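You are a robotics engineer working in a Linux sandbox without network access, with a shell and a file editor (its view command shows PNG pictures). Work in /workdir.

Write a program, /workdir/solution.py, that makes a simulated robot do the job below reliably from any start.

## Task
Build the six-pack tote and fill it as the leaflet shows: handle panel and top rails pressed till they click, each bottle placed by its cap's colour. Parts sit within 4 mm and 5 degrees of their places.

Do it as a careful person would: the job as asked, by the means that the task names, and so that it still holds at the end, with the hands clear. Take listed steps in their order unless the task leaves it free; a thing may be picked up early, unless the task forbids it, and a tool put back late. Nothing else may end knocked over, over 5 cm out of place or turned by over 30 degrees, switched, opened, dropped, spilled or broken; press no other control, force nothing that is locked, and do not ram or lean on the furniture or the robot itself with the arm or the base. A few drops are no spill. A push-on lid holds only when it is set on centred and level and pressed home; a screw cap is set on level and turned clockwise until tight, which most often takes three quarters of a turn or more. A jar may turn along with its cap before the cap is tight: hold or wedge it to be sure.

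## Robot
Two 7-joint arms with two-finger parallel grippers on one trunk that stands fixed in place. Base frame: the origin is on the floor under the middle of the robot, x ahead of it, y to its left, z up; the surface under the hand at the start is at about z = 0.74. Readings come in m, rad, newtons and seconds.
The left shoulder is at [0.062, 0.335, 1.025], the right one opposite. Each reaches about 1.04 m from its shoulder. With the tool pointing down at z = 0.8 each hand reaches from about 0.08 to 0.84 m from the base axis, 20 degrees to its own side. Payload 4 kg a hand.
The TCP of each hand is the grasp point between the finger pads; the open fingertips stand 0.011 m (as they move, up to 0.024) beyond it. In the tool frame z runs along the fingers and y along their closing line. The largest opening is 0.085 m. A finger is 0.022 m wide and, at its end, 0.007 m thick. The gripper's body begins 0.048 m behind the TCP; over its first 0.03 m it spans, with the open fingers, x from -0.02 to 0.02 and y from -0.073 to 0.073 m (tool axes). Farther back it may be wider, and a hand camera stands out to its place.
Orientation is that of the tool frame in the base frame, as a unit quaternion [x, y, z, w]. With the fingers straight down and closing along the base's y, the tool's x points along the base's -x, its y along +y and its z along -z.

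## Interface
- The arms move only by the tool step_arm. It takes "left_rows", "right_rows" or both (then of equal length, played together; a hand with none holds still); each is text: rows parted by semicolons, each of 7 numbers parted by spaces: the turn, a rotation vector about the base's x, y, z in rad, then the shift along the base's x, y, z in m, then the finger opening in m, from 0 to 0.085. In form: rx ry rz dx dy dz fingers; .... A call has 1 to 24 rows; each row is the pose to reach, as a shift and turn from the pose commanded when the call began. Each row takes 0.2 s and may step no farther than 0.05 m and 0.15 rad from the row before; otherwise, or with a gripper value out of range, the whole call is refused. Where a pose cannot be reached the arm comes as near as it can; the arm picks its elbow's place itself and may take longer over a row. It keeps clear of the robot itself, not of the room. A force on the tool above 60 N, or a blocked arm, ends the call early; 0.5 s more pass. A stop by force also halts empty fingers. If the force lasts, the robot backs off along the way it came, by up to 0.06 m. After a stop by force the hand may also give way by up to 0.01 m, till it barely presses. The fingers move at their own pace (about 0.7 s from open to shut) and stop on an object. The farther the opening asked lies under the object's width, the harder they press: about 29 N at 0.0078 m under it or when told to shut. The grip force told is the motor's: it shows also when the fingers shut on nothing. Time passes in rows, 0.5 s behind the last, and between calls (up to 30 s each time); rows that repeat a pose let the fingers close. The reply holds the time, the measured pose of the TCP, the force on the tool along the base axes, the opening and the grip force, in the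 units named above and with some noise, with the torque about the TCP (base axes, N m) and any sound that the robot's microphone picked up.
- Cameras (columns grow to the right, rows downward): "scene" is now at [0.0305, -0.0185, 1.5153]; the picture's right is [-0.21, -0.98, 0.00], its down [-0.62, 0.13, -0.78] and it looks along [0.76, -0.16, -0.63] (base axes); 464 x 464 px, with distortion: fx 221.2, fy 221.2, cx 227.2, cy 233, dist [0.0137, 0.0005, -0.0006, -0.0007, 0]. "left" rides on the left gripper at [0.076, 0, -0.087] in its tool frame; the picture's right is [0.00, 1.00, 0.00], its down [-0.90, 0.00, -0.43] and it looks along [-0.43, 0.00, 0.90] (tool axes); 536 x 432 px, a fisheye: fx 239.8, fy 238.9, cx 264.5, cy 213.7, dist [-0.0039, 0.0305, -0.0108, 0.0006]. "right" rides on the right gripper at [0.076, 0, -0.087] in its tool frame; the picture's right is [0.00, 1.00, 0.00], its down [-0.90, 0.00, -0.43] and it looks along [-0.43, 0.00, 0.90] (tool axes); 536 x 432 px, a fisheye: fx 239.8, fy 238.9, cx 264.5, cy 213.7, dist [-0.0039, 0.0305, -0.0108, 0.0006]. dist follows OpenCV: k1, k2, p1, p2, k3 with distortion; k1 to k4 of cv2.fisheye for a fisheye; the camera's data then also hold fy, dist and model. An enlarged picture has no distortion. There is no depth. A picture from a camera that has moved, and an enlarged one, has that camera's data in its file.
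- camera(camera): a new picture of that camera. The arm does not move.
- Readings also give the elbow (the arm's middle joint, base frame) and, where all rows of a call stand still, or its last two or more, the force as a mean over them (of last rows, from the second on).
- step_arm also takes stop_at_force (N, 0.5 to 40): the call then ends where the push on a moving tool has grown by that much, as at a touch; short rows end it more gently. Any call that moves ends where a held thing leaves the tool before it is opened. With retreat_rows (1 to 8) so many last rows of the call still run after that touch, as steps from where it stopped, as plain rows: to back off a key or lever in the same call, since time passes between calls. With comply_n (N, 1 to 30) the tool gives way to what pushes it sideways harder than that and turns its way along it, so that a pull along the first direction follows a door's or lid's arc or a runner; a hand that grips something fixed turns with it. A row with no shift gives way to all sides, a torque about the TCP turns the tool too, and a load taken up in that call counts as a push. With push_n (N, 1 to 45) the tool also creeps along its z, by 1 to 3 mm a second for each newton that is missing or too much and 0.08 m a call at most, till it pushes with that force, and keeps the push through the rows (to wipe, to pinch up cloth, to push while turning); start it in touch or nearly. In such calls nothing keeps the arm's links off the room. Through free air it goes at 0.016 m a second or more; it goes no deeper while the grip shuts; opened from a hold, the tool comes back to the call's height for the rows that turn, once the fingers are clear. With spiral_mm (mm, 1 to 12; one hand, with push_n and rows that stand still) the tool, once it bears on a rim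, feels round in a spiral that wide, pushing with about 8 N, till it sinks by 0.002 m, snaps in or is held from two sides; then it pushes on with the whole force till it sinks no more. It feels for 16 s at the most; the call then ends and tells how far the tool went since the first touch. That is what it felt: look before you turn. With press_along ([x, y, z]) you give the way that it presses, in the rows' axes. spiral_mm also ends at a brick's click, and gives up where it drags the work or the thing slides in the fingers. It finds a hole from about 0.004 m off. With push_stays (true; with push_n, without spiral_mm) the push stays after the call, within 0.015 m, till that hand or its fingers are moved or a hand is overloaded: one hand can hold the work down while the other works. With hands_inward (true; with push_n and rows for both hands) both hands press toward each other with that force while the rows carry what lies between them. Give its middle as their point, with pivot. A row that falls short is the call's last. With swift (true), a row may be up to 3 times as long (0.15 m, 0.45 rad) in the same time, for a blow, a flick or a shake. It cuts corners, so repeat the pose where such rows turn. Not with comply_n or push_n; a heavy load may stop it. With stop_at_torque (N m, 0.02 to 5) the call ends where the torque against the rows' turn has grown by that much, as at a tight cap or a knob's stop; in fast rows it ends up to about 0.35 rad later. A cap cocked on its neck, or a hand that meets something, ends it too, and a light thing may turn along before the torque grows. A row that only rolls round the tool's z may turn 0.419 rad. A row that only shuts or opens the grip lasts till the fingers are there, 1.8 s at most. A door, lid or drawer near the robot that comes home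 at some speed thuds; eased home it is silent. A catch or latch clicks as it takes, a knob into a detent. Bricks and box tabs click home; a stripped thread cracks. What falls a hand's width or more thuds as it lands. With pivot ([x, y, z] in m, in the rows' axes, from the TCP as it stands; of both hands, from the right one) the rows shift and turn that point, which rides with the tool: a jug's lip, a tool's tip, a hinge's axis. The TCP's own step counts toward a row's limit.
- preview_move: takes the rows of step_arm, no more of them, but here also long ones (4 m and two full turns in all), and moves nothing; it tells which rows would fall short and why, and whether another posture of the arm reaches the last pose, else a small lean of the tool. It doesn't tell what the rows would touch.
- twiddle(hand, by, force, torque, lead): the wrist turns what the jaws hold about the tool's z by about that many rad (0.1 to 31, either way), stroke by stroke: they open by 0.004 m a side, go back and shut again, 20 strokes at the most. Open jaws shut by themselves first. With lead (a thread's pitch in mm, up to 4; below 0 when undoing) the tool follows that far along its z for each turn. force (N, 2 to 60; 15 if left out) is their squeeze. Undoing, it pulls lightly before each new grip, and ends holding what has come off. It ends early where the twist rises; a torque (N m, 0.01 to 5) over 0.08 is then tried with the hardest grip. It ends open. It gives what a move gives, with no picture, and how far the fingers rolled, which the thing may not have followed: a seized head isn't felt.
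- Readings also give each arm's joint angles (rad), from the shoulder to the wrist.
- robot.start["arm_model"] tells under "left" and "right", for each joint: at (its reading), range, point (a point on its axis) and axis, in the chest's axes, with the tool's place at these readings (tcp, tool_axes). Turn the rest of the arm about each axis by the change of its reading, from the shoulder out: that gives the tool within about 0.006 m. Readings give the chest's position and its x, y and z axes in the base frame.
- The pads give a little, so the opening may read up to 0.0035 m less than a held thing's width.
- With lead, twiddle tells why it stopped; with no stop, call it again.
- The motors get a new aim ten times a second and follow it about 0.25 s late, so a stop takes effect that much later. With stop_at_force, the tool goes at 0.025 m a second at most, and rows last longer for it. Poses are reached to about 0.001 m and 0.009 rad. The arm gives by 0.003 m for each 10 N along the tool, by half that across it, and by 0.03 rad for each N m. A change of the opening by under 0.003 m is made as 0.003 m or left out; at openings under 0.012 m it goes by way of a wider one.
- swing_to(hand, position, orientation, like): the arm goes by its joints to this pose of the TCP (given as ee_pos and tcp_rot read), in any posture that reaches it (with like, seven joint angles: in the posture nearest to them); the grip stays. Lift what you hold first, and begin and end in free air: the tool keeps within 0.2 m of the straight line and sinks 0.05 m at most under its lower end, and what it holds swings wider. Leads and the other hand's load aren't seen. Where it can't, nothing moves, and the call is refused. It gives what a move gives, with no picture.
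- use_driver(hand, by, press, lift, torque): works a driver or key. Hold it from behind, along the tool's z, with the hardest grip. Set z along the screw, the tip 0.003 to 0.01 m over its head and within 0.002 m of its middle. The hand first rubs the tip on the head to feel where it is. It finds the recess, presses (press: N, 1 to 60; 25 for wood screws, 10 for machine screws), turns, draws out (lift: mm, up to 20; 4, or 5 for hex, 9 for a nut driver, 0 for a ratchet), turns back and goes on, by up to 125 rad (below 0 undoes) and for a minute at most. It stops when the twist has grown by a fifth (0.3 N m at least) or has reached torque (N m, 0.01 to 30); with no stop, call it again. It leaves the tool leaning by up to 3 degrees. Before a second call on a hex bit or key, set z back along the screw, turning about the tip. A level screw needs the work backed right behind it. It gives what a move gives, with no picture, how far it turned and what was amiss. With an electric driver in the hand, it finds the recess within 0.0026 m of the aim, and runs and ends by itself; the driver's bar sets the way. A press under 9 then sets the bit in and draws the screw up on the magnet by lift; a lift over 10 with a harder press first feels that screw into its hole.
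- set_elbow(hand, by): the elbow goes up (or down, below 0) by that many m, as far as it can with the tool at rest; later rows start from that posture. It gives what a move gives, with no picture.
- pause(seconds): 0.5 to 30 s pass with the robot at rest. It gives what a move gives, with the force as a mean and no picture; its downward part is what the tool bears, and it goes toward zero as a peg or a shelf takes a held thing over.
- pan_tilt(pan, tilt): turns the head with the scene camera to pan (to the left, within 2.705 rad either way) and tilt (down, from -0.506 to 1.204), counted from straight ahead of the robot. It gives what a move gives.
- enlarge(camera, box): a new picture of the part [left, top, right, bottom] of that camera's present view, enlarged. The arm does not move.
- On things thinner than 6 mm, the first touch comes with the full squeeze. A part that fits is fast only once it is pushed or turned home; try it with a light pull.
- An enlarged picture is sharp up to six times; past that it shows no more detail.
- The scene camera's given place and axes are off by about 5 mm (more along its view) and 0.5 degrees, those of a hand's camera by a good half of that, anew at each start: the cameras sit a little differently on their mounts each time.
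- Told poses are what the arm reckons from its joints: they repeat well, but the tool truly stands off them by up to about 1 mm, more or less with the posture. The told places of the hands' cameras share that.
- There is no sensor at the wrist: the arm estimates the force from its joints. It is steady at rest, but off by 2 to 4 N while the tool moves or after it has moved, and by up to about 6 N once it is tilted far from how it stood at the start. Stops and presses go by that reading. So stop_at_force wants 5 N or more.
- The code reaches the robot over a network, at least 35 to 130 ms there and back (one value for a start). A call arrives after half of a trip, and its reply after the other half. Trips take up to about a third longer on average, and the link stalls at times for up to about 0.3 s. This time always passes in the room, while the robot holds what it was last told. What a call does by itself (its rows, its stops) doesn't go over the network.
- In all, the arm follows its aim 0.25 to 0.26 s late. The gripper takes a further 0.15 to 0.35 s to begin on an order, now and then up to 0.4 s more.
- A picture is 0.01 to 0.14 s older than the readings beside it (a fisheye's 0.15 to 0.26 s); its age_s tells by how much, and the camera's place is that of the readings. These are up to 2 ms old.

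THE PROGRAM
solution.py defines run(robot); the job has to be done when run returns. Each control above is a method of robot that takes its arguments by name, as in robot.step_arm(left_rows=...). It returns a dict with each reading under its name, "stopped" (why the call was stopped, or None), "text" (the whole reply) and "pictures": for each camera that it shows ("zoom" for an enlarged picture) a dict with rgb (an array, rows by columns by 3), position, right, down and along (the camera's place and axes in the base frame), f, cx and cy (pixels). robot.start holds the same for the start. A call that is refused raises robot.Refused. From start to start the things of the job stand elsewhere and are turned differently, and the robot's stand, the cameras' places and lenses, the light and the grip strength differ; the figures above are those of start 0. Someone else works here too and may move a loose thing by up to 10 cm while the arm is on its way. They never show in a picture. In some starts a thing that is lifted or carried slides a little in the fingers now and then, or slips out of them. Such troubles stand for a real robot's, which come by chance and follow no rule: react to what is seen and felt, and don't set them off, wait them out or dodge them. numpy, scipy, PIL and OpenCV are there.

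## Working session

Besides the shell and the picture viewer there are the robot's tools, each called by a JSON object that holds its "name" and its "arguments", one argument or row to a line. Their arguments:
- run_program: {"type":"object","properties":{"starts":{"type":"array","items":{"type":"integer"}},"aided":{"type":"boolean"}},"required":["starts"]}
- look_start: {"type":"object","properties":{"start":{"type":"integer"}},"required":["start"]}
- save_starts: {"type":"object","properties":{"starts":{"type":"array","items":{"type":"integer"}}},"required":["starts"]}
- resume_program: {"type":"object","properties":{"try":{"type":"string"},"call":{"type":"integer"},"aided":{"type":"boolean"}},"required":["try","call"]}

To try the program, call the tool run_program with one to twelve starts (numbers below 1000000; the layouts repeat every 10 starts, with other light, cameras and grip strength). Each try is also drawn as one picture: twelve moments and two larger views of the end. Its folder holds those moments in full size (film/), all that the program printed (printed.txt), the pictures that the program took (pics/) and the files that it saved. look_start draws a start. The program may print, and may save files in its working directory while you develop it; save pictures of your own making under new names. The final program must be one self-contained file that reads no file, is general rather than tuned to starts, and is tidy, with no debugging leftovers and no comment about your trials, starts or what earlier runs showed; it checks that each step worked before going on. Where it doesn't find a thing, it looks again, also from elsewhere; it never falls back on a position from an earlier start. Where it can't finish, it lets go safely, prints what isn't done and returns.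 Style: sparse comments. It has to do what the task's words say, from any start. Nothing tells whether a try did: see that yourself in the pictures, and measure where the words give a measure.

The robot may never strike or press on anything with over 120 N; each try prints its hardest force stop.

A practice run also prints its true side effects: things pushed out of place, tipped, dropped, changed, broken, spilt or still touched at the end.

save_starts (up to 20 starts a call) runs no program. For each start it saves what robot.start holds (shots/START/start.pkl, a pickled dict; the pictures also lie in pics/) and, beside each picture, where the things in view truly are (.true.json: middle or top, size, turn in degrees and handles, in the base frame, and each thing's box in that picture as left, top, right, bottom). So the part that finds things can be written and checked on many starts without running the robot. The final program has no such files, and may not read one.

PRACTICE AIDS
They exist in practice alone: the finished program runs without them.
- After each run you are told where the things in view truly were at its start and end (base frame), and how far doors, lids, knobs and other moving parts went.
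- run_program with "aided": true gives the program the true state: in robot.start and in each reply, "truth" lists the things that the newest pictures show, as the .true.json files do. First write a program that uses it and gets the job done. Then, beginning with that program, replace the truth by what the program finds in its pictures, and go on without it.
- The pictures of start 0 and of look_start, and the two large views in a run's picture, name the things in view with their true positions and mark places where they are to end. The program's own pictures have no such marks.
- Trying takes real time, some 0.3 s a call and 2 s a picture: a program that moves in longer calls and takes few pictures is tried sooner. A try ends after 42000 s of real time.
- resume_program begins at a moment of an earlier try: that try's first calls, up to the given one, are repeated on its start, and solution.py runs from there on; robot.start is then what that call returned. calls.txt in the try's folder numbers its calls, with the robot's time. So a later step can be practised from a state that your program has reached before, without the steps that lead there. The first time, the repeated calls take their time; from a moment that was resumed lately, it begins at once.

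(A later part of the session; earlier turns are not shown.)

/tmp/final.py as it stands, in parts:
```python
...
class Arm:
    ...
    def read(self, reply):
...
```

```bash
cd /workdir; python3 dev/final.py /tmp/final_v33.py; sed -n 1,420p src/h_job.py
```

```text
2892 lines, longest 156
# ---------------------------------------------------------------- the job

IN_HAND = spread(4, 0.5, 4, 0.4, 3, 0.4)
IN_TOTE = spread(0.6, 0.5, 0.3, 0.4, 0.2, 0.3)
GROOVED = (HANDLE_PANEL, PLAIN, NAMED)
CLICKING = (HANDLE_PANEL, TOP_RAIL)
WOODWORK = ([(END_PANEL, flat(0, END_AT * MM, 0, 180)), (END_PANEL, flat(0, -END_AT * MM, 0))]
            + [(CROSS_DIVIDER, flat(0, side * DIVIDER_AT * MM, 0)) for side in (-1, 1)] + [(HANDLE_PANEL, flat(0, 0, 0, 90))]
            + [(kind, flat(side * SLAT_AT * MM, 0, level * SLAT_HEIGHT * MM, 90))
               for level, kind in enumerate((PLAIN, NAMED, PLAIN)) for side in (1, -1)])
RAILS = [(TOP_RAIL, flat(0, side * (END_AT + 3) * MM, WALL * MM)) for side in (-1, 1)]
CELLS = [flat(x * MM, y * MM, 0) for x in (36, -36) for y in (70, 0, -70)]


def likes(kind, T):
    """The poses in which a part looks the same as at T."""
    yaws = range(0, 360, 15) if kind in BOTTLES.values() else [0] if kind is END_PANEL else [0, 180]
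    return [(T @ flat(0, 0, 0, yaw), 0) for yaw in yaws]


def pushed_side(A, B):
    """The side, as a heading in its own frame, from which two fingers push a thing from A to B; None if they cannot."""
    step = (A - B)[:2, 3]
    against = math.atan2(step[1], step[0]) / DEG
    side = 90 * round((against - yaw_of(A)) / 90) % 360
    steady = np.linalg.norm(step) > 0.08 * abs(wrap(yaw_of(A) - yaw_of(B))) * DEG
    return side if steady and all(abs(wrap(against - yaw_of(T) - side)) < 22 for T in (A, B)) else None


def behind(shape, side):
    """Tool poses, in a flat thing's frame, with the open fingertips just over the table at one of its sides."""
    out, found = turn("z", side)[:, 0], []
    for lean, roll in product((0, 10, 20, 30, *range(35, 57, 3)), (0, 180)):
        corner = out * ((shape.hull @ out).max() + (np.ptp(shape.hull[:, 2]) - 3 * MM) * np.tan(lean * DEG) + 5 * MM)
        corner[2] = shape.hull[:, 2].min() + 3 * MM
        found.append((pose(corner, pointing(side, lean)) @ pose((0.011, 0, -0.011), turn("z", roll)), lean / 100))
    return found


def fingertips_at(point, heading, lean):
    """The tool pose at which the closed fingertips bear on a point from above."""
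    return pose(point, pointing(heading, lean)) @ pose((0.011 * (lean > 0), 0, -0.024))


def on_top(point, leans, step=30):
    """Tool poses with the closed fingertips on a point, each with a cost."""
    return [(fingertips_at(point, heading, lean), lean / 60) for heading, lean in product(range(0, 360, step), leans)]


class Job(Bench):
    def __init__(self, robot):
        super().__init__(robot)
        self.steps, self.setbacks, self.trouble, self.barred = [], 0, None, []

    def loose(self, kind):
        return [t for t in self.things if t.kind is kind and t.seat is None]

    def standing(self, thing):
        return Stage([(thing.T, 0)], self.around(thing), [thing.kind.wide, thing.kind.thickness], 0.03, (0, OUTWARD), thing.away,
                     heavy=thing.round)

    def seated(self, kind, T, obstacles):
        return Stage(likes(kind, T), obstacles, [kind.loose, kind.thickness], (self.over(kind, T, 20) - T)[2, 3])

    def over(self, kind, T, height):
        """The pose above T at which a part is so many mm short of meeting the tote."""
        return raised(T, self.floor.T[2, 3] + kind.entry + height * MM - T[2, 3])

    def plans(self, holds, first, last, arms=None):
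        """After setbacks, chance has a say in the grasp, and those that an arm did not get to are left out."""
        holds = [(T, cost + 0.3 * self.setbacks * self.rng.random()) for T, cost in holds]
        return (plan for plan in plans(arms or self.arms.values(), holds, first, last) if not any(
            arm is plan.arm and np.less(apart(T, plan.start @ plan.grasp), (90, 20)).all() for arm, T in self.barred))

    def choose(self, holds, first, last, arms=None):
        return next(self.plans(holds, first, last, arms), None)

    @property
    def holder(self):
        return next((arm for arm in self.arms.values() if arm.load), None)

    # ------------------------------------------------------------ making room

    def clearance(self, pieces):
        """A function that tells how far points on the table are from these pieces and from its edge."""
        def cells(points):
            return np.clip((np.asarray(points)[..., :2] - (0.2, -1.2)) / 0.003, 0, (399, 799)).round().astype(np.int32)

        free = np.zeros((800, 400), np.uint8)
        cv2.fillConvexPoly(free, cells(self.rim), 1)
        for shape, T in pieces:
            cv2.fillConvexPoly(free, cv2.convexHull(cells(apply(T, shape.hull))), 0)
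        distance = cv2.distanceTransform(free, cv2.DIST_L2, 5) * 0.003
        return lambda points: distance[cells(points)[..., 1], cells(points)[..., 0]]

    def work_place(self):
        """A pose for the floor at which the arms reach all of the tote, and its walls leave room to take the slats."""
        clear = self.clearance(pieces_of(t for t in self.things if t not in self.family(self.floor) and t.kind is not TOP_RAIL))
        left, right = self.arms["left"], self.arms["right"]
        slats = np.reshape([apply(t.T, [(-0.03, 0, 0), (0.03, 0, 0)]) for t in self.loose(PLAIN)], (-1, 2, 3))

        def mark(T):
            way = min(clear(apply(between(self.floor.T, T, s), FLOOR.wires)).min() for s in (0.25, 0.5, 0.75))
            reach = min(left.slack(T @ pose((0, END_AT * MM, 0.125), pointing(0, 0))),
                        right.slack(T @ pose((SLAT_AT * MM, 0, 0.16), pointing(90, 7))))
            beside = (np.abs(apply(inv(T), slats)) - FLOOR.box[-1])[..., :2].max((1, 2)).min(initial=0.06)
            return (3 * min(way, 0.008) + 3 * min(clear(apply(T, FLOOR.wires)).min(), 0.028) + 2 * min(reach, 0.035) + beside
                    - 0.1 * apart(T, self.floor.T)[0] * MM - 0.015 * (pushed_side(self.floor.T, T) is None))

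        places = [flat(*place, self.floor.T[2, 3], yaw_of(self.floor.T)) for place in grid(self.floor.T[:3, 3], 0.24, 0.008)
                  if 0.55 < place[0] < 0.72 and abs(place[1] + 0.15) < 0.2]
        best = max(places, key=mark)
        return best if mark(best) > mark(self.floor.T) + 0.018 else self.floor.T

    def push_plan(self, thing, goals):
        """The best push to one of these goals, with two fingers behind a thing, from the side that suits the first of them."""
        side = pushed_side(thing.T, goals[0][0])
        goals = [(T, cost) for T, cost in goals if pushed_side(thing.T, T) == side]
        return side is not None and self.choose(behind(thing.shape, side), Stage([(thing.T, 0)], self.around(), [WIDE], 0.04),
                                                Stage(goals, self.around(*self.family(thing)), [WIDE], 0.04))

    def draw_plan(self, thing, goals):
        """The best way to take a flat thing to one of these goals, with the fingertips on a rail or hooked in the floor's middle slot."""
        holds = on_top(RAIL_HEIGHT * MM * UP, range(0, 61, 10))
        if thing is self.floor:
            holds = on_top((0, 0.013 * unit(offset(thing.T, goals[0][0])[:2])[1], -2 * MM), (30, 40, 50), 180)
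        return self.choose(holds, Stage([(thing.T, 0)], self.around(thing), [0], 0.03),
                           Stage(goals, self.around(*self.family(thing)), [0], 0.03))

    def draw(self, arm, T, step):
        """Presses the closed fingertips on a thing at T and takes it along over the table."""
        arm.move(raised(T, -0.006), speed=0.003, stop_at_force=6)
        arm.move(arm.aim, arm.aim, shifted(arm.aim, step), speed=0.005, push_n=7, press_along=[0, 0, -1])
        arm.move(raised(arm.aim, 0.05), speed=0.01)
        arm.resync()

    def push(self, thing, plan):
        """Slides a flat thing over the table, with two fingers behind it or the closed ones on top."""
        arm, stopped = plan.arm, None
        self.approach(thing, plan)
        T = thing.T @ plan.grasp
        arm.move(raised(T, 0.025))
        if plan.widths[0]:
            stopped = arm.move(T, speed=0.004, stop_at_force=6) or arm.move(
                plan.goal @ pose(-5 * MM * unit(plan.grasp[:3, 3] * (1, 1, 0))) @ plan.grasp, speed=0.005, stop_at_force=25)
            arm.move(raised(arm.aim, 0.045), speed=0.015)
        else:
            self.draw(arm, T, (plan.goal - thing.T)[:3, 3] * (1, 1, 0))
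        put(self.family(thing), thing.T if stopped else plan.goal)
        self.find(thing)
        note("pushed", thing.name, bool(plan.widths[0]), T, plan.goal, thing.T)

    def relay(self, thing, holds, spots, onward):
        """A plan that sets a thing down at one of these spots, from which there is a plan onward."""
        here, table = self.standing(thing), Stage([], self.around(thing), [thing.kind.loose], 0.03)
        for _ in range(24 if self.choose(holds, here, anywhere()) else 0):
            then = onward(spots[:200])
            if not then:
                spots = spots[200:]
                continue
            table.poses = likes(thing.kind, then.start)
            plan = self.choose(holds, here, table)
            if plan:
                return plan
            spots = [(T, cost) for T, cost in spots if apart(T, then.start)[0] > 30 or apart(T, then.start)[1] > 10 and not thing.round]

    def bring_near(self, bottle, last):
        """Moves a bottle to where a hand can take it by its neck to the last stage; tells whether it did."""
        def onward(spots):
            turned = [(T, cost) for spot, cost in spots for T, _ in likes(bottle.kind, spot)]
            return self.choose([(then.grasp, 0)], Stage(turned, others, [bottle.kind.wide], 0.03, heavy=True), anywhere(), [then.arm])

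        holds, others = [hold for hold in grasps(bottle.kind) if by_neck(hold[0])], self.around(bottle)
        then, places = self.choose(holds, anywhere(), last), self.top[::7, :2]
        spots = [(flat(*place, self.height), 2 * np.linalg.norm(place - bottle.T[:2, 3]) - 20 * min(room, 0.09))
                 for place, room in zip(places, self.clearance(others[:-1])(places)) if room > 0.05]
        plan = then and self.relay(bottle, holds, sorted(spots, key=lambda spot: spot[1]), onward)
        if plan:
            note("RELAY", bottle.name, plan.arm.name, plan.cost, plan.start, plan.goal, then.arm.name, then.cost)
            self.take(bottle, plan)
            self.put_down(plan.arm, plan.goal)
        return bool(plan)

    def stow(self, rail, floor, keep_free):
        """Brings a rail to a free place from which it can later be put on the tote at this floor pose."""
        for dearest in 4 * [1.5] + 2 * [np.inf]:
            self.lay_rails()
            if self.rail_ready(rail, floor, keep_free, dearest):
                return
        raise Trouble("a top rail does not come within reach")

    def rail_ready(self, rail, floor, keep_free, dearest):
        """Tells whether a rail lies well enough; if not, moves it one step on."""
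        others = [t for t in self.things if t not in (rail, *self.family(self.floor))]
        clear, open_now = self.clearance(pieces_of(others) + keep_free), self.clearance(self.around(rail)[:-1])
        line = np.outer(np.linspace(-0.08, 0.08, 9), (1, 0, 0))
        later = (self.around(rail, self.floor, *(t for t in others if t.base)) + [(FLOOR, floor)]
                 + [(kind.shape, floor @ seat) for kind, seat in WOODWORK])
        last = self.seated(TOP_RAIL, floor @ RAILS[0][1], later)

        def onward(spots):
            first = Stage(spots, later + [(RAIL, floor @ seat) for _, seat in RAILS], [TOP_RAIL.wide], 0.03)
            return next(plans(self.arms.values(), grasps(TOP_RAIL), first, last), None)

        def slide_in(spots, planner):
            least = min(open_now(apply(rail.T, line)).min() - 3 * MM, 0.02)
            goals = [(T, 8 * min(np.linalg.norm(apply(T, line[2:-2]) - arm.shoulder, axis=1).min() for arm in self.arms.values()))
                     for T in spots if apart(T, rail.T)[0] > 30
                     and all(open_now(apply(between(rail.T, T, s), line)).min() > least for s in (0.25, 0.5, 0.75))]
            return goals and planner(rail, sorted(goals, key=lambda goal: goal[1])[:150])

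        plan = clear(apply(rail.T, line)).min() > 0.022 and onward([(rail.T, 0)])
        if plan and plan.cost < dearest:
            return True
        places, spots = grid(rail.T[:3, 3], 0.4, 0.016), []
        for angle in range(-90, 90, 10):
            R = flat(0, 0, self.height, yaw_of(rail.T) + angle)
            rooms = clear(places[:, None] + apply(R, line)[:, :2]).min(1)
            spots += [(shifted(R, (*place, 0)), 2 * np.linalg.norm(place - rail.T[:2, 3]) + 20 * max(0.045 - room, 0) + abs(angle) / 200)
                      for place, room in zip(places, rooms) if room > 0.025 and place[0] < 0.88]
        spots.sort(key=lambda spot: spot[1])
        carry = self.relay(rail, grasps(TOP_RAIL), [(T, cost) for T, cost in spots if apart(T, rail.T)[0] > 40], onward)
        then = carry and onward([(carry.goal, 0)])
        if plan and not (then and then.cost < plan.cost - 0.15):
            return True
        slide = (not carry or carry.cost > 2) and slide_in([T for T, _ in spots if pushed_side(rail.T, T) in (90, 270)], self.push_plan)
        if not (slide or carry):
            slide = slide_in([T for T, _ in spots if apart(T, rail.T)[1] < 2], self.draw_plan)
        if slide:
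            self.push(rail, slide)
        elif carry:
            self.take(rail, carry)
            self.put_down(carry.arm, carry.goal)
        else:
            raise Trouble("no hand gets at a top rail")
        return False

    def make_room(self):
        """Draws the floor and the rails to where the arms can work on them."""
        for _ in range(4):
            self.lay_rails()
            goal = self.work_place()
            note("work place", goal)
            if apart(goal, self.floor.T)[0] < 13:
                break
            swept = [(FLOOR, between(self.floor.T, goal, s)) for s in np.linspace(0, 1, 5)]
            for rail in self.loose(TOP_RAIL):
                if gap(rail.placed(), swept) < 0.012:
                    self.stow(rail, goal, swept)
            plan = self.push_plan(self.floor, [(goal, 0)]) or self.draw_plan(self.floor, [(goal, 0)])
            if not plan:
                raise Trouble("the floor is out of reach")
            self.push(self.floor, plan)
        else:
            raise Trouble("the floor does not slide")
        for rail in self.loose(TOP_RAIL):
            self.stow(rail, self.floor.T, self.floor.placed())

    # ------------------------------------------------------------ taking and putting

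    def approach(self, thing, plan):
        """Brings the hand up to a thing and measures it from there."""
        arm, before = plan.arm, thing.T
        self.park(self.other(arm))
        arm.grip(plan.widths[0])
        try:
            self.travel(arm, thing.away(thing.T @ plan.grasp, 0.045))
            if arm.flipped:
                self.park(arm)
                raise Trouble(f"the {arm.name} arm has flipped over")
        except Trouble:
            if thing.fallen:
                self.barred.append((arm, thing.T @ plan.grasp))
            raise
        family = self.family(thing)
        views = [self.eyes.look(arm.name), self.eyes.look("scene", together(family).corners(), 0.02)]
        if thing.fallen:
            found = alone = self.match(thing, views, [thing.T @ flip for flip in thing.shape.unlike])
            self.settle(thing, views)
        else:
            found = self.measure(family, views)
            alone = self.measure([thing], views, IN_RACK, (3, 1.2)) if thing.base else found
        note("approach", thing.name, found, alone, offset(before, thing.T) / spread(1, 1, 1, 1, 1, 1))
        if not found and thing.fallen or thing.base and found > 0.6 and alone < 0.5:
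            self.lose(thing)
        elif min(found, alone) < 0.5:
            self.find(thing)
        elif max(apart(before @ plan.grasp, thing.T @ plan.grasp)) < 12:
            return
        raise Trouble(f"the {thing.name} was not where it had been")

    def close_on(self, thing, plan):
        arm, T = plan.arm, thing.T @ plan.grasp
        arm.move(thing.away(T, 0.04))
        blocked = arm.move(T, speed=0.005, stop_at_force=8) and apart(arm.T, T)[0] > 2.5
        if blocked or not arm.seize(thing, plan.grasp, plan.widths[1]):
            note("no grip", blocked, arm.width / MM)
            if blocked and thing.fallen:
                self.barred.append((arm, T))
            arm.grip(plan.widths[0])
            arm.move(thing.away(T, 0.045), speed=0.01)
            raise Trouble(f"the fingers did not close on the {thing.name}")
        note("took", arm.width / MM, arm.squeeze, offset(T, arm.T) / spread(1, 1, 1, 1, 1, 1))

    def take(self, thing, plan):
        arm = plan.arm
        self.approach(thing, plan)
        self.close_on(thing, plan)
        thing.base, thing.bound, thing.origin = None, None, thing.T
        if thing.round:
            self.draw_near(arm)
        self.lift(arm)

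    def lift(self, arm):
        thing = arm.load
        for _ in range(6):
            rise = next((h for h in np.arange(0.03, 0.2, 0.005) if gap(thing.placed(raised(thing.T, h)), self.around(thing)) > 0.013), 0.03)
            arm.move(raised(arm.aim, rise), speed=0.008, **({"stop_at_force": 20} if thing.fallen else {}))
            if not thing.fallen or self.gauge(arm):
                break

    def draw_near(self, arm):
        """Brings a far bottle in just over the table, as the shoulder hardly lifts it at full stretch."""
        start = T = raised(arm.aim, 6 * MM)
        step, others = 5 * MM * unit((arm.shoulder - T[:3, 3]) * (1, 1, 0)), self.around(arm.load)[:-1]
        while arm.stretch(T) > 0.62 and gap(arm.pieces(T) + arm.load.placed(T @ arm.hold), others) > 0.015:
            T = shifted(T, step)
        if T is not start:
            arm.move(start, T, speed=0.003)
            note("near", (T - start)[:3, 3] / MM, apart(arm.T, T))

    def swung(self, holder, angles):
        """The poses of a held part that has turned between the fingers."""
        return [tilted(holder.T, (0, 0, 0.017), angle) @ holder.hold for angle in angles]

    def slid(self, holder, view):
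        """Guesses of how a held part sits after it has slid and turned between the fingers."""
        thing = holder.load
        if thing.round:
            return [T @ pose(by * UP) for T in self.swung(holder, range(-44, 45, 4)) for by in (-0.014, -0.005, 0.005, 0.014)]
        poses = [shifted(T, holder.T[:3, :3] @ (x, 0, z)) for T in self.swung(holder, range(-180, 180, 6))
                 for x, z in grid(np.array([0, 0.01]), 0.04, 0.008)]
        poses = [T for T in poses if thing.shape.holds(apply(inv(T) @ holder.T, PAD[::2] + (0, holder.width / 2 - 2 * MM, 0))).any()]
        order = np.argsort(-coverage(thing.shape, [Clues(view, thing.shape.colour, self.around(thing))], poses)) if poses else []
        return self.swung(holder, range(-90, 91, 9)) + [poses[i] for i in order[:24:2]]

    def gauge(self, holder):
        """Measures how a part sits in the fingers; tells whether that is as it was thought."""
        thing, before = holder.load, holder.load.T
        views = [self.eyes.look("scene", thing.corners(), 0.05)]
        views += [self.eyes.look(name) for name, arm in self.arms.items() if not arm.resting]
        if self.match(thing, views, [thing.T @ flip for flip in thing.shape.unlike]) < 0.75:
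            if not self.match(thing, views, [thing.T] + self.slid(holder, views[0])):
                raise Trouble(f"the {thing.name} is not seen in the hand")
        if thing.kind is NAMED and thing.fallen:
            self.read_name(thing, views)
        holder.hold = inv(holder.T) @ thing.T
        note("gauge", offset(before, thing.T) / spread(1, 1, 1, 1, 1, 1))
        return np.linalg.norm(apply(before - thing.T, thing.shape.hull), axis=1).max() < 0.01

    def slipped(self, arm):
        """Keeps a part that still hangs in the fingers after a slip; else takes the hand off it."""
        thing, grasp, arm.load = arm.load, inv(arm.hold), None
        thing.bound, thing.fallen = None, True
        if abs(arm.grip(0) - arm.held_width) < (7 if thing.round else 3) * MM:
            arm.load, arm.held_width = thing, arm.width
            if thing.round:
                arm.hold = arm.hold @ pose(-0.015 * UP)
                thing.T = arm.T @ arm.hold
            with suppress(Trouble):
                self.gauge(arm)
                if gap(thing.placed(), self.around(thing)) > 8 * MM or not thing.round and self.regrip(arm, grasp):
                    return
            if thing.round:
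                return
            arm.load = None
        self.lose(thing)
        arm.grip(min(arm.width + 0.012, WIDE))
        arm.move(raised(arm.aim, 0.05), speed=0.01)

    def regrip(self, arm, grasp):
        """Slides the fingers back to their place on a part that has landed between them, and lifts it; tells whether they did."""
        thing, width = arm.load, arm.held_width
        T = arm.aim @ pose((inv(arm.T) @ thing.T @ grasp)[:3, 3] * (1, 0, 1))
        if apart(T, arm.aim)[0] > 45 or gap(hand_at(T, width + 6 * MM), self.around(thing)) < 2 * MM:
            return False
        arm.load = None
        arm.grip(width + 6 * MM)
        arm.move(T, speed=0.004, stop_at_force=6)
        if arm.seize(thing, grasp, width):
            note("REGRIP")
            self.lift(arm)
        return bool(arm.load)

    def release(self, arm):
        thing, arm.load = arm.load, None
        arm.grip(min(arm.held_width + thing.kind.loose - thing.kind.thickness + MM, WIDE))
        arm.move(raised(arm.aim, 0.045), speed=0.01)

    def put_down(self, arm, T):
        thing = arm.load
        if max(apart(raised(T, (thing.T - T)[2, 3]), thing.T)) > 2.5:
            self.travel(arm, raised(T, 0.03 if thing.round else 0.025) @ inv(arm.hold), 0.025)
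        arm.carry(raised(T, -0.015 if thing.round else -MM), speed=0.003, stop_at_force=6)
        self.release(arm)
        if not (thing.round or thing.kind is TOP_RAIL and T[2, 2] > 0.99):
            return self.lose(thing)
        thing.T, thing.fallen = flat(*thing.T[:2, 3], self.height, yaw_of(thing.T)), False
        if self.measure([thing], [self.eyes.look(arm.name)]) < 0.5:
            self.find(thing)

    def free_spots(self, thing, turns, width):
        """A stage of places on the bare table where a thing can be set down, turned in one of these ways."""
        clear, spots = self.clearance(self.around(thing)[:-1]), []
        for R in turns:
            corners = np.vstack([apply(pose(R=R) @ T, shape.wires[::4]) for shape, T in thing.pieces])
            middle = np.r_[corners[:, :2].mean(0), corners[:, 2].min()]
            places = np.vstack([self.top[::7], thing.T[:3, 3] + middle]) * (1, 1, 0) + self.height * UP - middle
            spots += [(pose(place, R), (20 if thing.round else 1) * np.linalg.norm((place - thing.T[:3, 3])[:2]) - 20 * min(room, 0.05))
                      for place, room in zip(places, clear(places[:, None] + corners).min(1)) if room > 0.015 and place[0] < 0.85]
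```

```bash
cd /workdir; python3 dev/final.py; python3 -c "import ast;ast.parse(open('solution.py').read())"; cmp solution.py /tmp/final_v33.py && echo same
```

```text
2892 lines, longest 156
same
```

{"name": "run_program", "arguments": {
  "starts": [160,161,162,163,164,165,166,167,168,169]
}}

```text
start 160: the program ran to its end; ended at 1842 s after 1154 calls; force stops 0; side effects: none; picture: runs/049_start160/film.png
truly, at the start (base frame, m): tote floor middle [0.705, -0.185, 0.748], turned -93.0 degrees; end panel middle [0.626, 0.095, 0.806], turned -79.0 degrees; cross divider middle [0.641, 0.02, 0.787], turned 11.0 degrees; end panel middle [0.618, 0.132, 0.806], turned -79.0 degrees; cross divider middle [0.633, 0.057, 0.787], turned 11.0 degrees; plain slat middle [0.75, -0.377, 0.762], turned 5.0 degrees; plain slat middle [0.753, -0.411, 0.762], turned 5.0 degrees; name slat middle [0.756, -0.445, 0.762], turned 5.0 degrees; name slat middle [0.759, -0.479, 0.762], turned 5.0 degrees; plain slat middle [0.762, -0.513, 0.762], turned 5.0 degrees; plain slat middle [0.765, -0.547, 0.762], turned 5.0 degrees; yellow-capped bottle middle [0.605, 0.323, 0.853], turned -170.0 degrees; red-capped bottle middle [0.695, 0.334, 0.853], turned -82.0 degrees; blue-capped bottle middle [0.883, 0.147, 0.853], turned 87.0 degrees; yellow-capped bottle middle [0.715, -0.686, 0.853], turned -84.0 degrees; red-capped bottle middle [0.828, -0.679, 0.853], turned 117.0 degrees
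truly, at the end (base frame, m): tote floor middle [0.613, -0.18, 0.748], turned -92.0 degrees; end panel middle [0.617, -0.072, 0.804], turned 88.0 degrees; cross divider middle [0.612, -0.215, 0.785], turned -2.0 degrees; end panel middle [0.61, -0.288, 0.804], turned -92.0 degrees; cross divider middle [0.614, -0.145, 0.785], turned -2.0 degrees; plain slat middle [0.542, -0.178, 0.772], turned 88.0 degrees; name slat middle [0.542, -0.177, 0.804], turned 88.0 degrees; plain slat middle [0.684, -0.182, 0.835], turned 88.0 degrees; plain slat middle [0.542, -0.178, 0.835], turned 88.0 degrees; yellow-capped bottle middle [0.581, -0.108, 0.869], turned 173.0 degrees; red-capped bottle middle [0.578, -0.178, 0.869], turned -54.0 degrees; blue-capped bottle middle [0.576, -0.247, 0.869], turned 70.0 degrees; yellow-capped bottle middle [0.653, -0.111, 0.869], turned 4.0 degrees; red-capped bottle middle [0.649, -0.18, 0.869], turned 144.0 degrees; blue-capped bottle middle [0.647, -0.251, 0.869], turned -61.0 degrees; handle panel middle [0.613, -0.18, 0.853], turned -92.0 degrees
The tote is built and filled.

start 161: the program ran to its end; ended at 1999 s after 1190 calls; force stops 0; side effects: none; picture: runs/049_start161/film.png
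truly, at the start (base frame, m): tote floor middle [0.719, -0.164, 0.748], turned -85.0 degrees; end panel middle [0.69, 0.112, 0.806], turned -78.0 degrees; cross divider middle [0.705, 0.038, 0.787], turned 12.0 degrees; end panel middle [0.682, 0.149, 0.806], turned -78.0 degrees; cross divider middle [0.697, 0.075, 0.787], turned 12.0 degrees; plain slat middle [0.622, -0.354, 0.762], turned 20.0 degrees; plain slat middle [0.634, -0.386, 0.762], turned 20.0 degrees; name slat middle [0.646, -0.418, 0.762], turned 20.0 degrees; name slat middle [0.657, -0.45, 0.762], turned 20.0 degrees; plain slat middle [0.669, -0.482, 0.762], turned 20.0 degrees; plain slat middle [0.681, -0.514, 0.762], turned 20.0 degrees; yellow-capped bottle middle [0.569, 0.32, 0.853], turned -101.0 degrees; red-capped bottle middle [0.689, 0.312, 0.853], turned -66.0 degrees; blue-capped bottle middle [0.895, 0.358, 0.853], turned 170.0 degrees; yellow-capped bottle middle [0.664, -0.604, 0.853], turned 84.0 degrees; red-capped bottle middle [0.862, -0.667, 0.853], turned 110.0 degrees
truly, at the end (base frame, m): tote floor middle [0.623, -0.151, 0.748], turned -85.0 degrees; end panel middle [0.613, -0.043, 0.804], turned 95.0 degrees; cross divider middle [0.626, -0.185, 0.785], turned 5.0 degrees; end panel middle [0.633, -0.258, 0.804], turned -85.0 degrees; cross divider middle [0.619, -0.116, 0.785], turned 5.0 degrees; plain slat middle [0.552, -0.156, 0.772], turned 95.0 degrees; name slat middle [0.552, -0.157, 0.804], turned 95.0 degrees; plain slat middle [0.694, -0.144, 0.835], turned 95.0 degrees; plain slat middle [0.552, -0.156, 0.835], turned 95.0 degrees; yellow-capped bottle middle [0.581, -0.083, 0.869], turned -81.0 degrees; red-capped bottle middle [0.659, -0.148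, 0.869], turned -32.0 degrees; blue-capped bottle middle [0.593, -0.223, 0.869], turned 145.0 degrees; yellow-capped bottle middle [0.654, -0.078, 0.869], turned 179.0 degrees; red-capped bottle middle [0.587, -0.152, 0.869], turned 129.0 degrees; blue-capped bottle middle [0.666, -0.216, 0.869], turned 120.0 degrees; handle panel middle [0.623, -0.151, 0.853], turned -85.0 degrees
The tote is built and filled.

start 162: the program ran to its end; ended at 2168 s after 1233 calls; force stops 0; side effects: none; picture: runs/049_start162/film.png
truly, at the start (base frame, m): tote floor middle [0.709, -0.131, 0.748], turned -96.0 degrees; end panel middle [0.661, 0.135, 0.806], turned -91.0 degrees; cross divider middle [0.659, 0.059, 0.787], turned -1.0 degrees; end panel middle [0.662, 0.173, 0.806], turned -91.0 degrees; cross divider middle [0.66, 0.097, 0.787], turned -1.0 degrees; plain slat middle [0.664, -0.353, 0.762], turned 27.0 degrees; plain slat middle [0.679, -0.384, 0.762], turned 27.0 degrees; name slat middle [0.694, -0.414, 0.762], turned 27.0 degrees; name slat middle [0.71, -0.444, 0.762], turned 27.0 degrees; plain slat middle [0.725, -0.475, 0.762], turned 27.0 degrees; plain slat middle [0.74, -0.505, 0.762], turned 27.0 degrees; yellow-capped bottle middle [0.6, 0.298, 0.853], turned -28.0 degrees; red-capped bottle middle [0.761, 0.382, 0.853], turned -63.0 degrees; blue-capped bottle middle [0.921, 0.286, 0.853], turned -67.0 degrees; yellow-capped bottle middle [0.74, -0.607, 0.853], turned 91.0 degrees; red-capped bottle middle [0.942, -0.589, 0.853], turned 135.0 degrees
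truly, at the end (base frame, m): tote floor middle [0.629, -0.121, 0.748], turned -95.0 degrees; end panel middle [0.639, -0.014, 0.804], turned 85.0 degrees; cross divider middle [0.632, -0.087, 0.785], turned -5.0 degrees; end panel middle [0.62, -0.229, 0.804], turned -95.0 degrees; cross divider middle [0.626, -0.156, 0.785], turned -5.0 degrees; plain slat middle [0.558, -0.115, 0.772], turned 85.0 degrees; name slat middle [0.558, -0.115, 0.804], turned 85.0 degrees; plain slat middle [0.7, -0.127, 0.835], turned 85.0 degrees; plain slat middle [0.558, -0.115, 0.835], turned 85.0 degrees; yellow-capped bottle middle [0.599, -0.048, 0.869], turned -33.0 degrees; red-capped bottle middle [0.665, -0.124, 0.869], turned -53.0 degrees; blue-capped bottle middle [0.588, -0.187, 0.869], turned -72.0 degrees; yellow-capped bottle middle [0.671, -0.055, 0.869], turned 160.0 degrees; red-capped bottle middle [0.593, -0.12, 0.869], turned 160.0 degrees; blue-capped bottle middle [0.66, -0.193, 0.869], turned -118.0 degrees; handle panel middle [0.629, -0.121, 0.853], turned -95.0 degrees
The tote is built and filled.

start 163: the program ran to its end; ended at 1877 s after 1090 calls; force stops 0; side effects: none; picture: runs/049_start163/film.png
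truly, at the start (base frame, m): tote floor middle [0.72, -0.15, 0.748], turned -90.0 degrees; end panel middle [0.656, 0.132, 0.806], turned -102.0 degrees; cross divider middle [0.641, 0.058, 0.787], turned -12.0 degrees; end panel middle [0.664, 0.17, 0.806], turned -102.0 degrees; cross divider middle [0.648, 0.095, 0.787], turned -12.0 degrees; plain slat middle [0.736, -0.332, 0.762], turned 17.0 degrees; plain slat middle [0.747, -0.365, 0.762], turned 17.0 degrees; name slat middle [0.757, -0.397, 0.762], turned 17.0 degrees; name slat middle [0.767, -0.429, 0.762], turned 17.0 degrees; plain slat middle [0.777, -0.462, 0.762], turned 17.0 degrees; plain slat middle [0.787, -0.494, 0.762], turned 17.0 degrees; yellow-capped bottle middle [0.615, 0.392, 0.853], turned -91.0 degrees; red-capped bottle middle [0.695, 0.297, 0.853], turned -102.0 degrees; blue-capped bottle middle [0.864, 0.395, 0.853], turned 6.0 degrees; yellow-capped bottle middle [0.663, -0.592, 0.853], turned 15.0 degrees; red-capped bottle middle [0.862, -0.641, 0.853], turned -166.0 degrees
truly, at the end (base frame, m): tote floor middle [0.626, -0.146, 0.748], turned -90.0 degrees; end panel middle [0.626, -0.038, 0.804], turned 90.0 degrees; cross divider middle [0.625, -0.181, 0.785], turned 0.0 degrees; end panel middle [0.625, -0.254, 0.804], turned -90.0 degrees; cross divider middle [0.626, -0.111, 0.785], turned 0.0 degrees; plain slat middle [0.554, -0.146, 0.772], turned 90.0 degrees; name slat middle [0.697, -0.146, 0.804], turned 90.0 degrees; name slat middle [0.554, -0.146, 0.804], turned 90.0 degrees; plain slat middle [0.697, -0.146, 0.835], turned 90.0 degrees; plain slat middle [0.554, -0.146, 0.835], turned 90.0 degrees; yellow-capped bottle middle [0.591, -0.076, 0.869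], turned -76.0 degrees; red-capped bottle middle [0.663, -0.145, 0.869], turned -73.0 degrees; blue-capped bottle middle [0.589, -0.215, 0.869], turned -25.0 degrees; yellow-capped bottle middle [0.662, -0.077, 0.869], turned 104.0 degrees; red-capped bottle middle [0.589, -0.145, 0.869], turned -122.0 degrees; blue-capped bottle middle [0.66, -0.217, 0.869], turned -115.0 degrees
The tote is built and filled.

start 164: the program ran to its end; ended at 1892 s after 1172 calls; force stops 0; side effects: none; picture: runs/049_start164/film.png
truly, at the start (base frame, m): tote floor middle [0.74, -0.194, 0.748], turned -94.0 degrees; end panel middle [0.619, 0.063, 0.806], turned -92.0 degrees; cross divider middle [0.617, -0.013, 0.787], turned -2.0 degrees; end panel middle [0.62, 0.101, 0.806], turned -92.0 degrees; cross divider middle [0.618, 0.025, 0.787], turned -2.0 degrees; plain slat middle [0.692, -0.356, 0.762], turned 2.0 degrees; plain slat middle [0.693, -0.39, 0.762], turned 2.0 degrees; name slat middle [0.694, -0.424, 0.762], turned 2.0 degrees; name slat middle [0.695, -0.458, 0.762], turned 2.0 degrees; plain slat middle [0.696, -0.492, 0.762], turned 2.0 degrees; plain slat middle [0.697, -0.526, 0.762], turned 2.0 degrees; yellow-capped bottle middle [0.595, 0.276, 0.853], turned -117.0 degrees; red-capped bottle middle [0.689, 0.307, 0.853], turned -100.0 degrees; blue-capped bottle middle [0.804, 0.237, 0.853], turned 63.0 degrees; yellow-capped bottle middle [0.621, -0.591, 0.853], turned -89.0 degrees; red-capped bottle middle [0.904, -0.666, 0.853], turned 40.0 degrees
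truly, at the end (base frame, m): tote floor middle [0.6, -0.181, 0.748], turned -94.0 degrees; end panel middle [0.608, -0.073, 0.804], turned 85.0 degrees; cross divider middle [0.602, -0.146, 0.785], turned -4.0 degrees; end panel middle [0.591, -0.289, 0.804], turned -94.0 degrees; cross divider middle [0.597, -0.216, 0.785], turned -5.0 degrees; plain slat middle [0.67, -0.186, 0.835], turned 85.0 degrees; name slat middle [0.528, -0.175, 0.804], turned 85.0 degrees; plain slat middle [0.528, -0.175, 0.772], turned 85.0 degrees; plain slat middle [0.528, -0.175, 0.835], turned 85.0 degrees; yellow-capped bottle middle [0.57, -0.109, 0.869], turned -166.0 degrees; red-capped bottle middle [0.635, -0.184, 0.869], turned -74.0 degrees; blue-capped bottle middle [0.56, -0.246, 0.869], turned 89.0 degrees; yellow-capped bottle middle [0.642, -0.114, 0.869], turned 12.0 degrees; red-capped bottle middle [0.564, -0.179, 0.869], turned 66.0 degrees; blue-capped bottle middle [0.629, -0.254, 0.869], turned 36.0 degrees; handle panel middle [0.6, -0.181, 0.853], turned -95.0 degrees
The tote is built and filled.

start 165: the program ran to its end; ended at 1789 s after 1085 calls; force stops 0; side effects: none; picture: runs/049_start165/film.png
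truly, at the start (base frame, m): tote floor middle [0.712, -0.169, 0.748], turned -91.0 degrees; end panel middle [0.714, 0.12, 0.806], turned -87.0 degrees; cross divider middle [0.718, 0.045, 0.787], turned 3.0 degrees; end panel middle [0.711, 0.158, 0.806], turned -87.0 degrees; cross divider middle [0.716, 0.083, 0.787], turned 3.0 degrees; plain slat middle [0.668, -0.367, 0.762], turned 16.0 degrees; plain slat middle [0.677, -0.399, 0.762], turned 16.0 degrees; name slat middle [0.686, -0.432, 0.762], turned 16.0 degrees; name slat middle [0.695, -0.465, 0.762], turned 16.0 degrees; plain slat middle [0.704, -0.498, 0.762], turned 16.0 degrees; plain slat middle [0.714, -0.53, 0.762], turned 16.0 degrees; yellow-capped bottle middle [0.568, 0.308, 0.853], turned 148.0 degrees; red-capped bottle middle [0.752, 0.312, 0.853], turned 154.0 degrees; blue-capped bottle middle [0.902, 0.304, 0.853], turned -15.0 degrees; yellow-capped bottle middle [0.707, -0.638, 0.853], turned -70.0 degrees; red-capped bottle middle [0.89, -0.6, 0.853], turned -133.0 degrees
truly, at the end (base frame, m): tote floor middle [0.618, -0.137, 0.748], turned -91.0 degrees; end panel middle [0.619, -0.029, 0.804], turned 89.0 degrees; cross divider middle [0.619, -0.102, 0.785], turned -1.0 degrees; end panel middle [0.617, -0.245, 0.804], turned -91.0 degrees; cross divider middle [0.618, -0.172, 0.785], turned 0.0 degrees; plain slat middle [0.547, -0.136, 0.772], turned 89.0 degrees; name slat middle [0.689, -0.138, 0.804], turned 89.0 degrees; name slat middle [0.547, -0.135, 0.804], turned 89.0 degrees; plain slat middle [0.689, -0.137, 0.835], turned 89.0 degrees; plain slat middle [0.547, -0.136, 0.835], turned 89.0 degrees; yellow-capped bottle middle [0.583, -0.065, 0.869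], turned 88.0 degrees; red-capped bottle middle [0.655, -0.137, 0.869], turned -177.0 degrees; blue-capped bottle middle [0.582, -0.205, 0.869], turned 14.0 degrees; yellow-capped bottle middle [0.656, -0.068, 0.869], turned 19.0 degrees; red-capped bottle middle [0.582, -0.138, 0.869], turned -134.0 degrees; blue-capped bottle middle [0.654, -0.208, 0.869], turned -48.0 degrees
The tote is built and filled.

start 166: the program ran to its end; ended at 2042 s after 1215 calls; force stops 0; side effects: none; picture: runs/049_start166/film.png
truly, at the start (base frame, m): tote floor middle [0.733, -0.151, 0.748], turned -90.0 degrees; end panel middle [0.72, 0.088, 0.806], turned -93.0 degrees; cross divider middle [0.716, 0.012, 0.787], turned -3.0 degrees; end panel middle [0.722, 0.126, 0.806], turned -93.0 degrees; cross divider middle [0.718, 0.05, 0.787], turned -3.0 degrees; plain slat middle [0.723, -0.31, 0.762], turned 1.0 degrees; plain slat middle [0.723, -0.344, 0.762], turned 1.0 degrees; name slat middle [0.724, -0.378, 0.762], turned 1.0 degrees; name slat middle [0.724, -0.412, 0.762], turned 1.0 degrees; plain slat middle [0.725, -0.446, 0.762], turned 1.0 degrees; plain slat middle [0.725, -0.48, 0.762], turned 1.0 degrees; yellow-capped bottle middle [0.602, 0.361, 0.853], turned -152.0 degrees; red-capped bottle middle [0.713, 0.269, 0.853], turned 153.0 degrees; blue-capped bottle middle [0.949, 0.232, 0.853], turned -177.0 degrees; yellow-capped bottle middle [0.685, -0.607, 0.853], turned -58.0 degrees; red-capped bottle middle [0.89, -0.555, 0.853], turned 22.0 degrees
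truly, at the end (base frame, m): tote floor middle [0.618, -0.151, 0.748], turned -90.0 degrees; end panel middle [0.618, -0.043, 0.804], turned 90.0 degrees; cross divider middle [0.618, -0.186, 0.785], turned 0.0 degrees; end panel middle [0.618, -0.259, 0.804], turned -90.0 degrees; cross divider middle [0.617, -0.116, 0.785], turned 0.0 degrees; plain slat middle [0.546, -0.151, 0.772], turned 90.0 degrees; name slat middle [0.547, -0.152, 0.804], turned 90.0 degrees; plain slat middle [0.689, -0.151, 0.835], turned 90.0 degrees; plain slat middle [0.546, -0.151, 0.835], turned 90.0 degrees; yellow-capped bottle middle [0.583, -0.082, 0.869], turned -137.0 degrees; red-capped bottle middle [0.653, -0.152, 0.869], turned -177.0 degrees; blue-capped bottle middle [0.583, -0.22, 0.869], turned -176.0 degrees; yellow-capped bottle middle [0.655, -0.081, 0.869], turned 32.0 degrees; red-capped bottle middle [0.581, -0.152, 0.869], turned 8.0 degrees; blue-capped bottle middle [0.653, -0.222, 0.869], turned -134.0 degrees; handle panel middle [0.618, -0.151, 0.853], turned -90.0 degrees
The tote is built and filled.

start 167: the program ran to its end; ended at 2120 s after 1200 calls; force stops 0; side effects: none; picture: runs/049_start167/film.png
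truly, at the start (base frame, m): tote floor middle [0.747, -0.148, 0.748], turned -95.0 degrees; end panel middle [0.674, 0.111, 0.806], turned -75.0 degrees; cross divider middle [0.693, 0.037, 0.787], turned 15.0 degrees; end panel middle [0.664, 0.148, 0.806], turned -75.0 degrees; cross divider middle [0.683, 0.074, 0.787], turned 15.0 degrees; plain slat middle [0.794, -0.349, 0.762], turned -21.0 degrees; plain slat middle [0.782, -0.381, 0.762], turned -21.0 degrees; name slat middle [0.77, -0.413, 0.762], turned -21.0 degrees; name slat middle [0.758, -0.445, 0.762], turned -21.0 degrees; plain slat middle [0.746, -0.477, 0.762], turned -21.0 degrees; plain slat middle [0.733, -0.508, 0.762], turned -21.0 degrees; yellow-capped bottle middle [0.614, 0.316, 0.853], turned 98.0 degrees; red-capped bottle middle [0.7, 0.289, 0.853], turned -102.0 degrees; blue-capped bottle middle [0.909, 0.249, 0.853], turned -120.0 degrees; yellow-capped bottle middle [0.708, -0.612, 0.853], turned -80.0 degrees; red-capped bottle middle [0.938, -0.55, 0.853], turned -44.0 degrees
truly, at the end (base frame, m): tote floor middle [0.611, -0.154, 0.748], turned -95.0 degrees; end panel middle [0.62, -0.047, 0.804], turned 85.0 degrees; cross divider middle [0.608, -0.189, 0.785], turned -5.0 degrees; end panel middle [0.602, -0.262, 0.804], turned -95.0 degrees; cross divider middle [0.614, -0.12, 0.785], turned -5.0 degrees; plain slat middle [0.54, -0.149, 0.835], turned 85.0 degrees; plain slat middle [0.682, -0.161, 0.835], turned 85.0 degrees; name slat middle [0.54, -0.149, 0.804], turned 85.0 degrees; name slat middle [0.682, -0.16, 0.804], turned 85.0 degrees; plain slat middle [0.54, -0.148, 0.772], turned 85.0 degrees; yellow-capped bottle middle [0.581, -0.081, 0.869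], turned 93.0 degrees; red-capped bottle middle [0.647, -0.158, 0.869], turned -77.0 degrees; blue-capped bottle middle [0.569, -0.22, 0.869], turned -80.0 degrees; yellow-capped bottle middle [0.653, -0.088, 0.869], turned 6.0 degrees; red-capped bottle middle [0.574, -0.152, 0.869], turned -32.0 degrees; blue-capped bottle middle [0.642, -0.227, 0.869], turned -69.0 degrees
The tote is built and filled.

start 168: the program ran to its end; ended at 1908 s after 1139 calls; force stops 0; side effects: none; picture: runs/049_start168/film.png
truly, at the start (base frame, m): tote floor middle [0.732, -0.17, 0.748], turned -89.0 degrees; end panel middle [0.675, 0.103, 0.806], turned -102.0 degrees; cross divider middle [0.659, 0.028, 0.787], turned -12.0 degrees; end panel middle [0.683, 0.14, 0.806], turned -102.0 degrees; cross divider middle [0.667, 0.066, 0.787], turned -12.0 degrees; plain slat middle [0.655, -0.351, 0.762], turned -5.0 degrees; plain slat middle [0.652, -0.385, 0.762], turned -5.0 degrees; name slat middle [0.649, -0.419, 0.762], turned -5.0 degrees; name slat middle [0.646, -0.453, 0.762], turned -5.0 degrees; plain slat middle [0.643, -0.486, 0.762], turned -5.0 degrees; plain slat middle [0.641, -0.52, 0.762], turned -5.0 degrees; yellow-capped bottle middle [0.568, 0.401, 0.853], turned -113.0 degrees; red-capped bottle middle [0.628, 0.301, 0.853], turned -9.0 degrees; blue-capped bottle middle [0.844, 0.285, 0.853], turned 76.0 degrees; yellow-capped bottle middle [0.707, -0.618, 0.853], turned -85.0 degrees; red-capped bottle middle [0.851, -0.599, 0.853], turned -65.0 degrees
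truly, at the end (base frame, m): tote floor middle [0.615, -0.151, 0.748], turned -89.0 degrees; end panel middle [0.613, -0.043, 0.804], turned 91.0 degrees; cross divider middle [0.616, -0.186, 0.785], turned 1.0 degrees; end panel middle [0.618, -0.259, 0.804], turned -89.0 degrees; cross divider middle [0.614, -0.116, 0.785], turned 1.0 degrees; plain slat middle [0.544, -0.153, 0.772], turned 91.0 degrees; name slat middle [0.686, -0.149, 0.804], turned 91.0 degrees; name slat middle [0.544, -0.152, 0.804], turned 91.0 degrees; plain slat middle [0.686, -0.149, 0.835], turned 91.0 degrees; plain slat middle [0.544, -0.153, 0.835], turned 91.0 degrees; yellow-capped bottle middle [0.579, -0.08, 0.869], turned -172.0 degrees; red-capped bottle middle [0.579, -0.151, 0.869], turned 22.0 degrees; blue-capped bottle middle [0.58, -0.22, 0.869], turned 107.0 degrees; yellow-capped bottle middle [0.651, -0.081, 0.869], turned 6.0 degrees; red-capped bottle middle [0.651, -0.152, 0.869], turned -49.0 degrees; blue-capped bottle middle [0.654, -0.221, 0.869], turned 106.0 degrees
The tote is built and filled.

start 169: the program ran to its end; ended at 2029 s after 1168 calls; force stops 0; side effects: none; picture: runs/049_start169/film.png
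truly, at the start (base frame, m): tote floor middle [0.696, -0.142, 0.748], turned 89.0 degrees; end panel middle [0.675, 0.141, 0.806], turned -93.0 degrees; cross divider middle [0.671, 0.065, 0.787], turned -3.0 degrees; end panel middle [0.677, 0.179, 0.806], turned -93.0 degrees; cross divider middle [0.673, 0.103, 0.787], turned -3.0 degrees; plain slat middle [0.676, -0.329, 0.762], turned 4.0 degrees; plain slat middle [0.679, -0.362, 0.762], turned 4.0 degrees; name slat middle [0.681, -0.396, 0.762], turned 4.0 degrees; name slat middle [0.684, -0.43, 0.762], turned 4.0 degrees; plain slat middle [0.686, -0.464, 0.762], turned 4.0 degrees; plain slat middle [0.689, -0.498, 0.762], turned 4.0 degrees; yellow-capped bottle middle [0.591, 0.328, 0.853], turned -100.0 degrees; red-capped bottle middle [0.717, 0.331, 0.853], turned -103.0 degrees; blue-capped bottle middle [0.909, 0.335, 0.853], turned -165.0 degrees; yellow-capped bottle middle [0.697, -0.641, 0.853], turned 49.0 degrees; red-capped bottle middle [0.9, -0.706, 0.853], turned 59.0 degrees
truly, at the end (base frame, m): tote floor middle [0.617, -0.135, 0.748], turned 90.0 degrees; end panel middle [0.617, -0.026, 0.804], turned 90.0 degrees; cross divider middle [0.617, -0.1, 0.785], turned 0.0 degrees; end panel middle [0.618, -0.243, 0.804], turned -90.0 degrees; cross divider middle [0.617, -0.17, 0.785], turned 0.0 degrees; plain slat middle [0.546, -0.134, 0.772], turned 90.0 degrees; name slat middle [0.688, -0.135, 0.804], turned 90.0 degrees; name slat middle [0.546, -0.134, 0.804], turned 90.0 degrees; plain slat middle [0.689, -0.134, 0.835], turned 90.0 degrees; plain slat middle [0.546, -0.135, 0.835], turned 90.0 degrees; yellow-capped bottle middle [0.581, -0.065, 0.869], turned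 -114.0 degrees; red-capped bottle middle [0.654, -0.135, 0.869], turned -73.0 degrees; blue-capped bottle middle [0.581, -0.204, 0.869], turned 179.0 degrees; yellow-capped bottle middle [0.654, -0.065, 0.869], turned 139.0 degrees; red-capped bottle middle [0.581, -0.134, 0.869], turned 89.0 degrees; blue-capped bottle middle [0.655, -0.205, 0.869], turned 175.0 degrees
The tote is built and filled.
```

```bash
cd /workdir; ls runs/049_start160 runs/049_start160/film; ls runs/049_start160/pics | tail -5; cat dev/mont.py; for s in 160 161 162 163 164 165 166 167 168 169; do echo == $s; cat runs/049_start$s/printed.txt; grep -c click runs/049_start$s/calls.txt; grep -i -E "thud|crack" runs/049_start$s/calls.txt | head -3; done; head -5 runs/049_start160/calls.txt | cut -c1-250
```

```text
runs/049_start160:
calls.txt
film
film.png
pics
printed.txt
solution.py

runs/049_start160/film:
00_0s.png
01_57s.png
02_112s.png
03_184s.png
04_288s.png
05_450s.png
06_620s.png
07_817s.png
08_1012s.png
09_1245s.png
10_1532s.png
11_1842s.png
990_zoom.png
998_zoom.json
998_zoom.png
999_left.json
999_left.png
import sys,pickle,cv2,numpy as np
def mont(ims,out,cols=2,size=700):
    t=[]
    for im in ims:
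        s=size/max(im.shape[:2]); im=cv2.resize(im,None,fx=s,fy=s,interpolation=cv2.INTER_CUBIC if s>1 else cv2.INTER_AREA)
        t.append(im)
    H=max(i.shape[0] for i in t); W=max(i.shape[1] for i in t)
    t=[cv2.copyMakeBorder(i,0,H-i.shape[0],0,W-i.shape[1],cv2.BORDER_CONSTANT) for i in t]
    while len(t)%cols: t.append(t[0]*0)
    cv2.imwrite(out,np.vstack([np.hstack(t[i:i+cols]) for i in range(0,len(t),cols)]))
def load(n):
    if n.endswith('.png') or n.endswith('.jpg'): return cv2.imread(n)
    return np.ascontiguousarray(pickle.load(open(n+'.pkl','rb'))['pic']['rgb'][...,::-1])
if __name__=='__main__':
    mont([load(n) for n in sys.argv[4:]],sys.argv[1],int(sys.argv[2]),int(sys.argv[3]))
== 160
The tote is built and filled.
0
== 161
The tote is built and filled.
0
== 162
The tote is built and filled.
0
== 163
The tote is built and filled.
0
== 164
The tote is built and filled.
0
== 165
The tote is built and filled.
0
== 166
The tote is built and filled.
0
== 167
The tote is built and filled.
0
== 168
The tote is built and filled.
0
== 169
The tote is built and filled.
0
1 3.5 s step_arm
2 12.4 s swing_to
3 15.8 s step_arm
4 25.4 s swing_to
5 25.5 s camera
```

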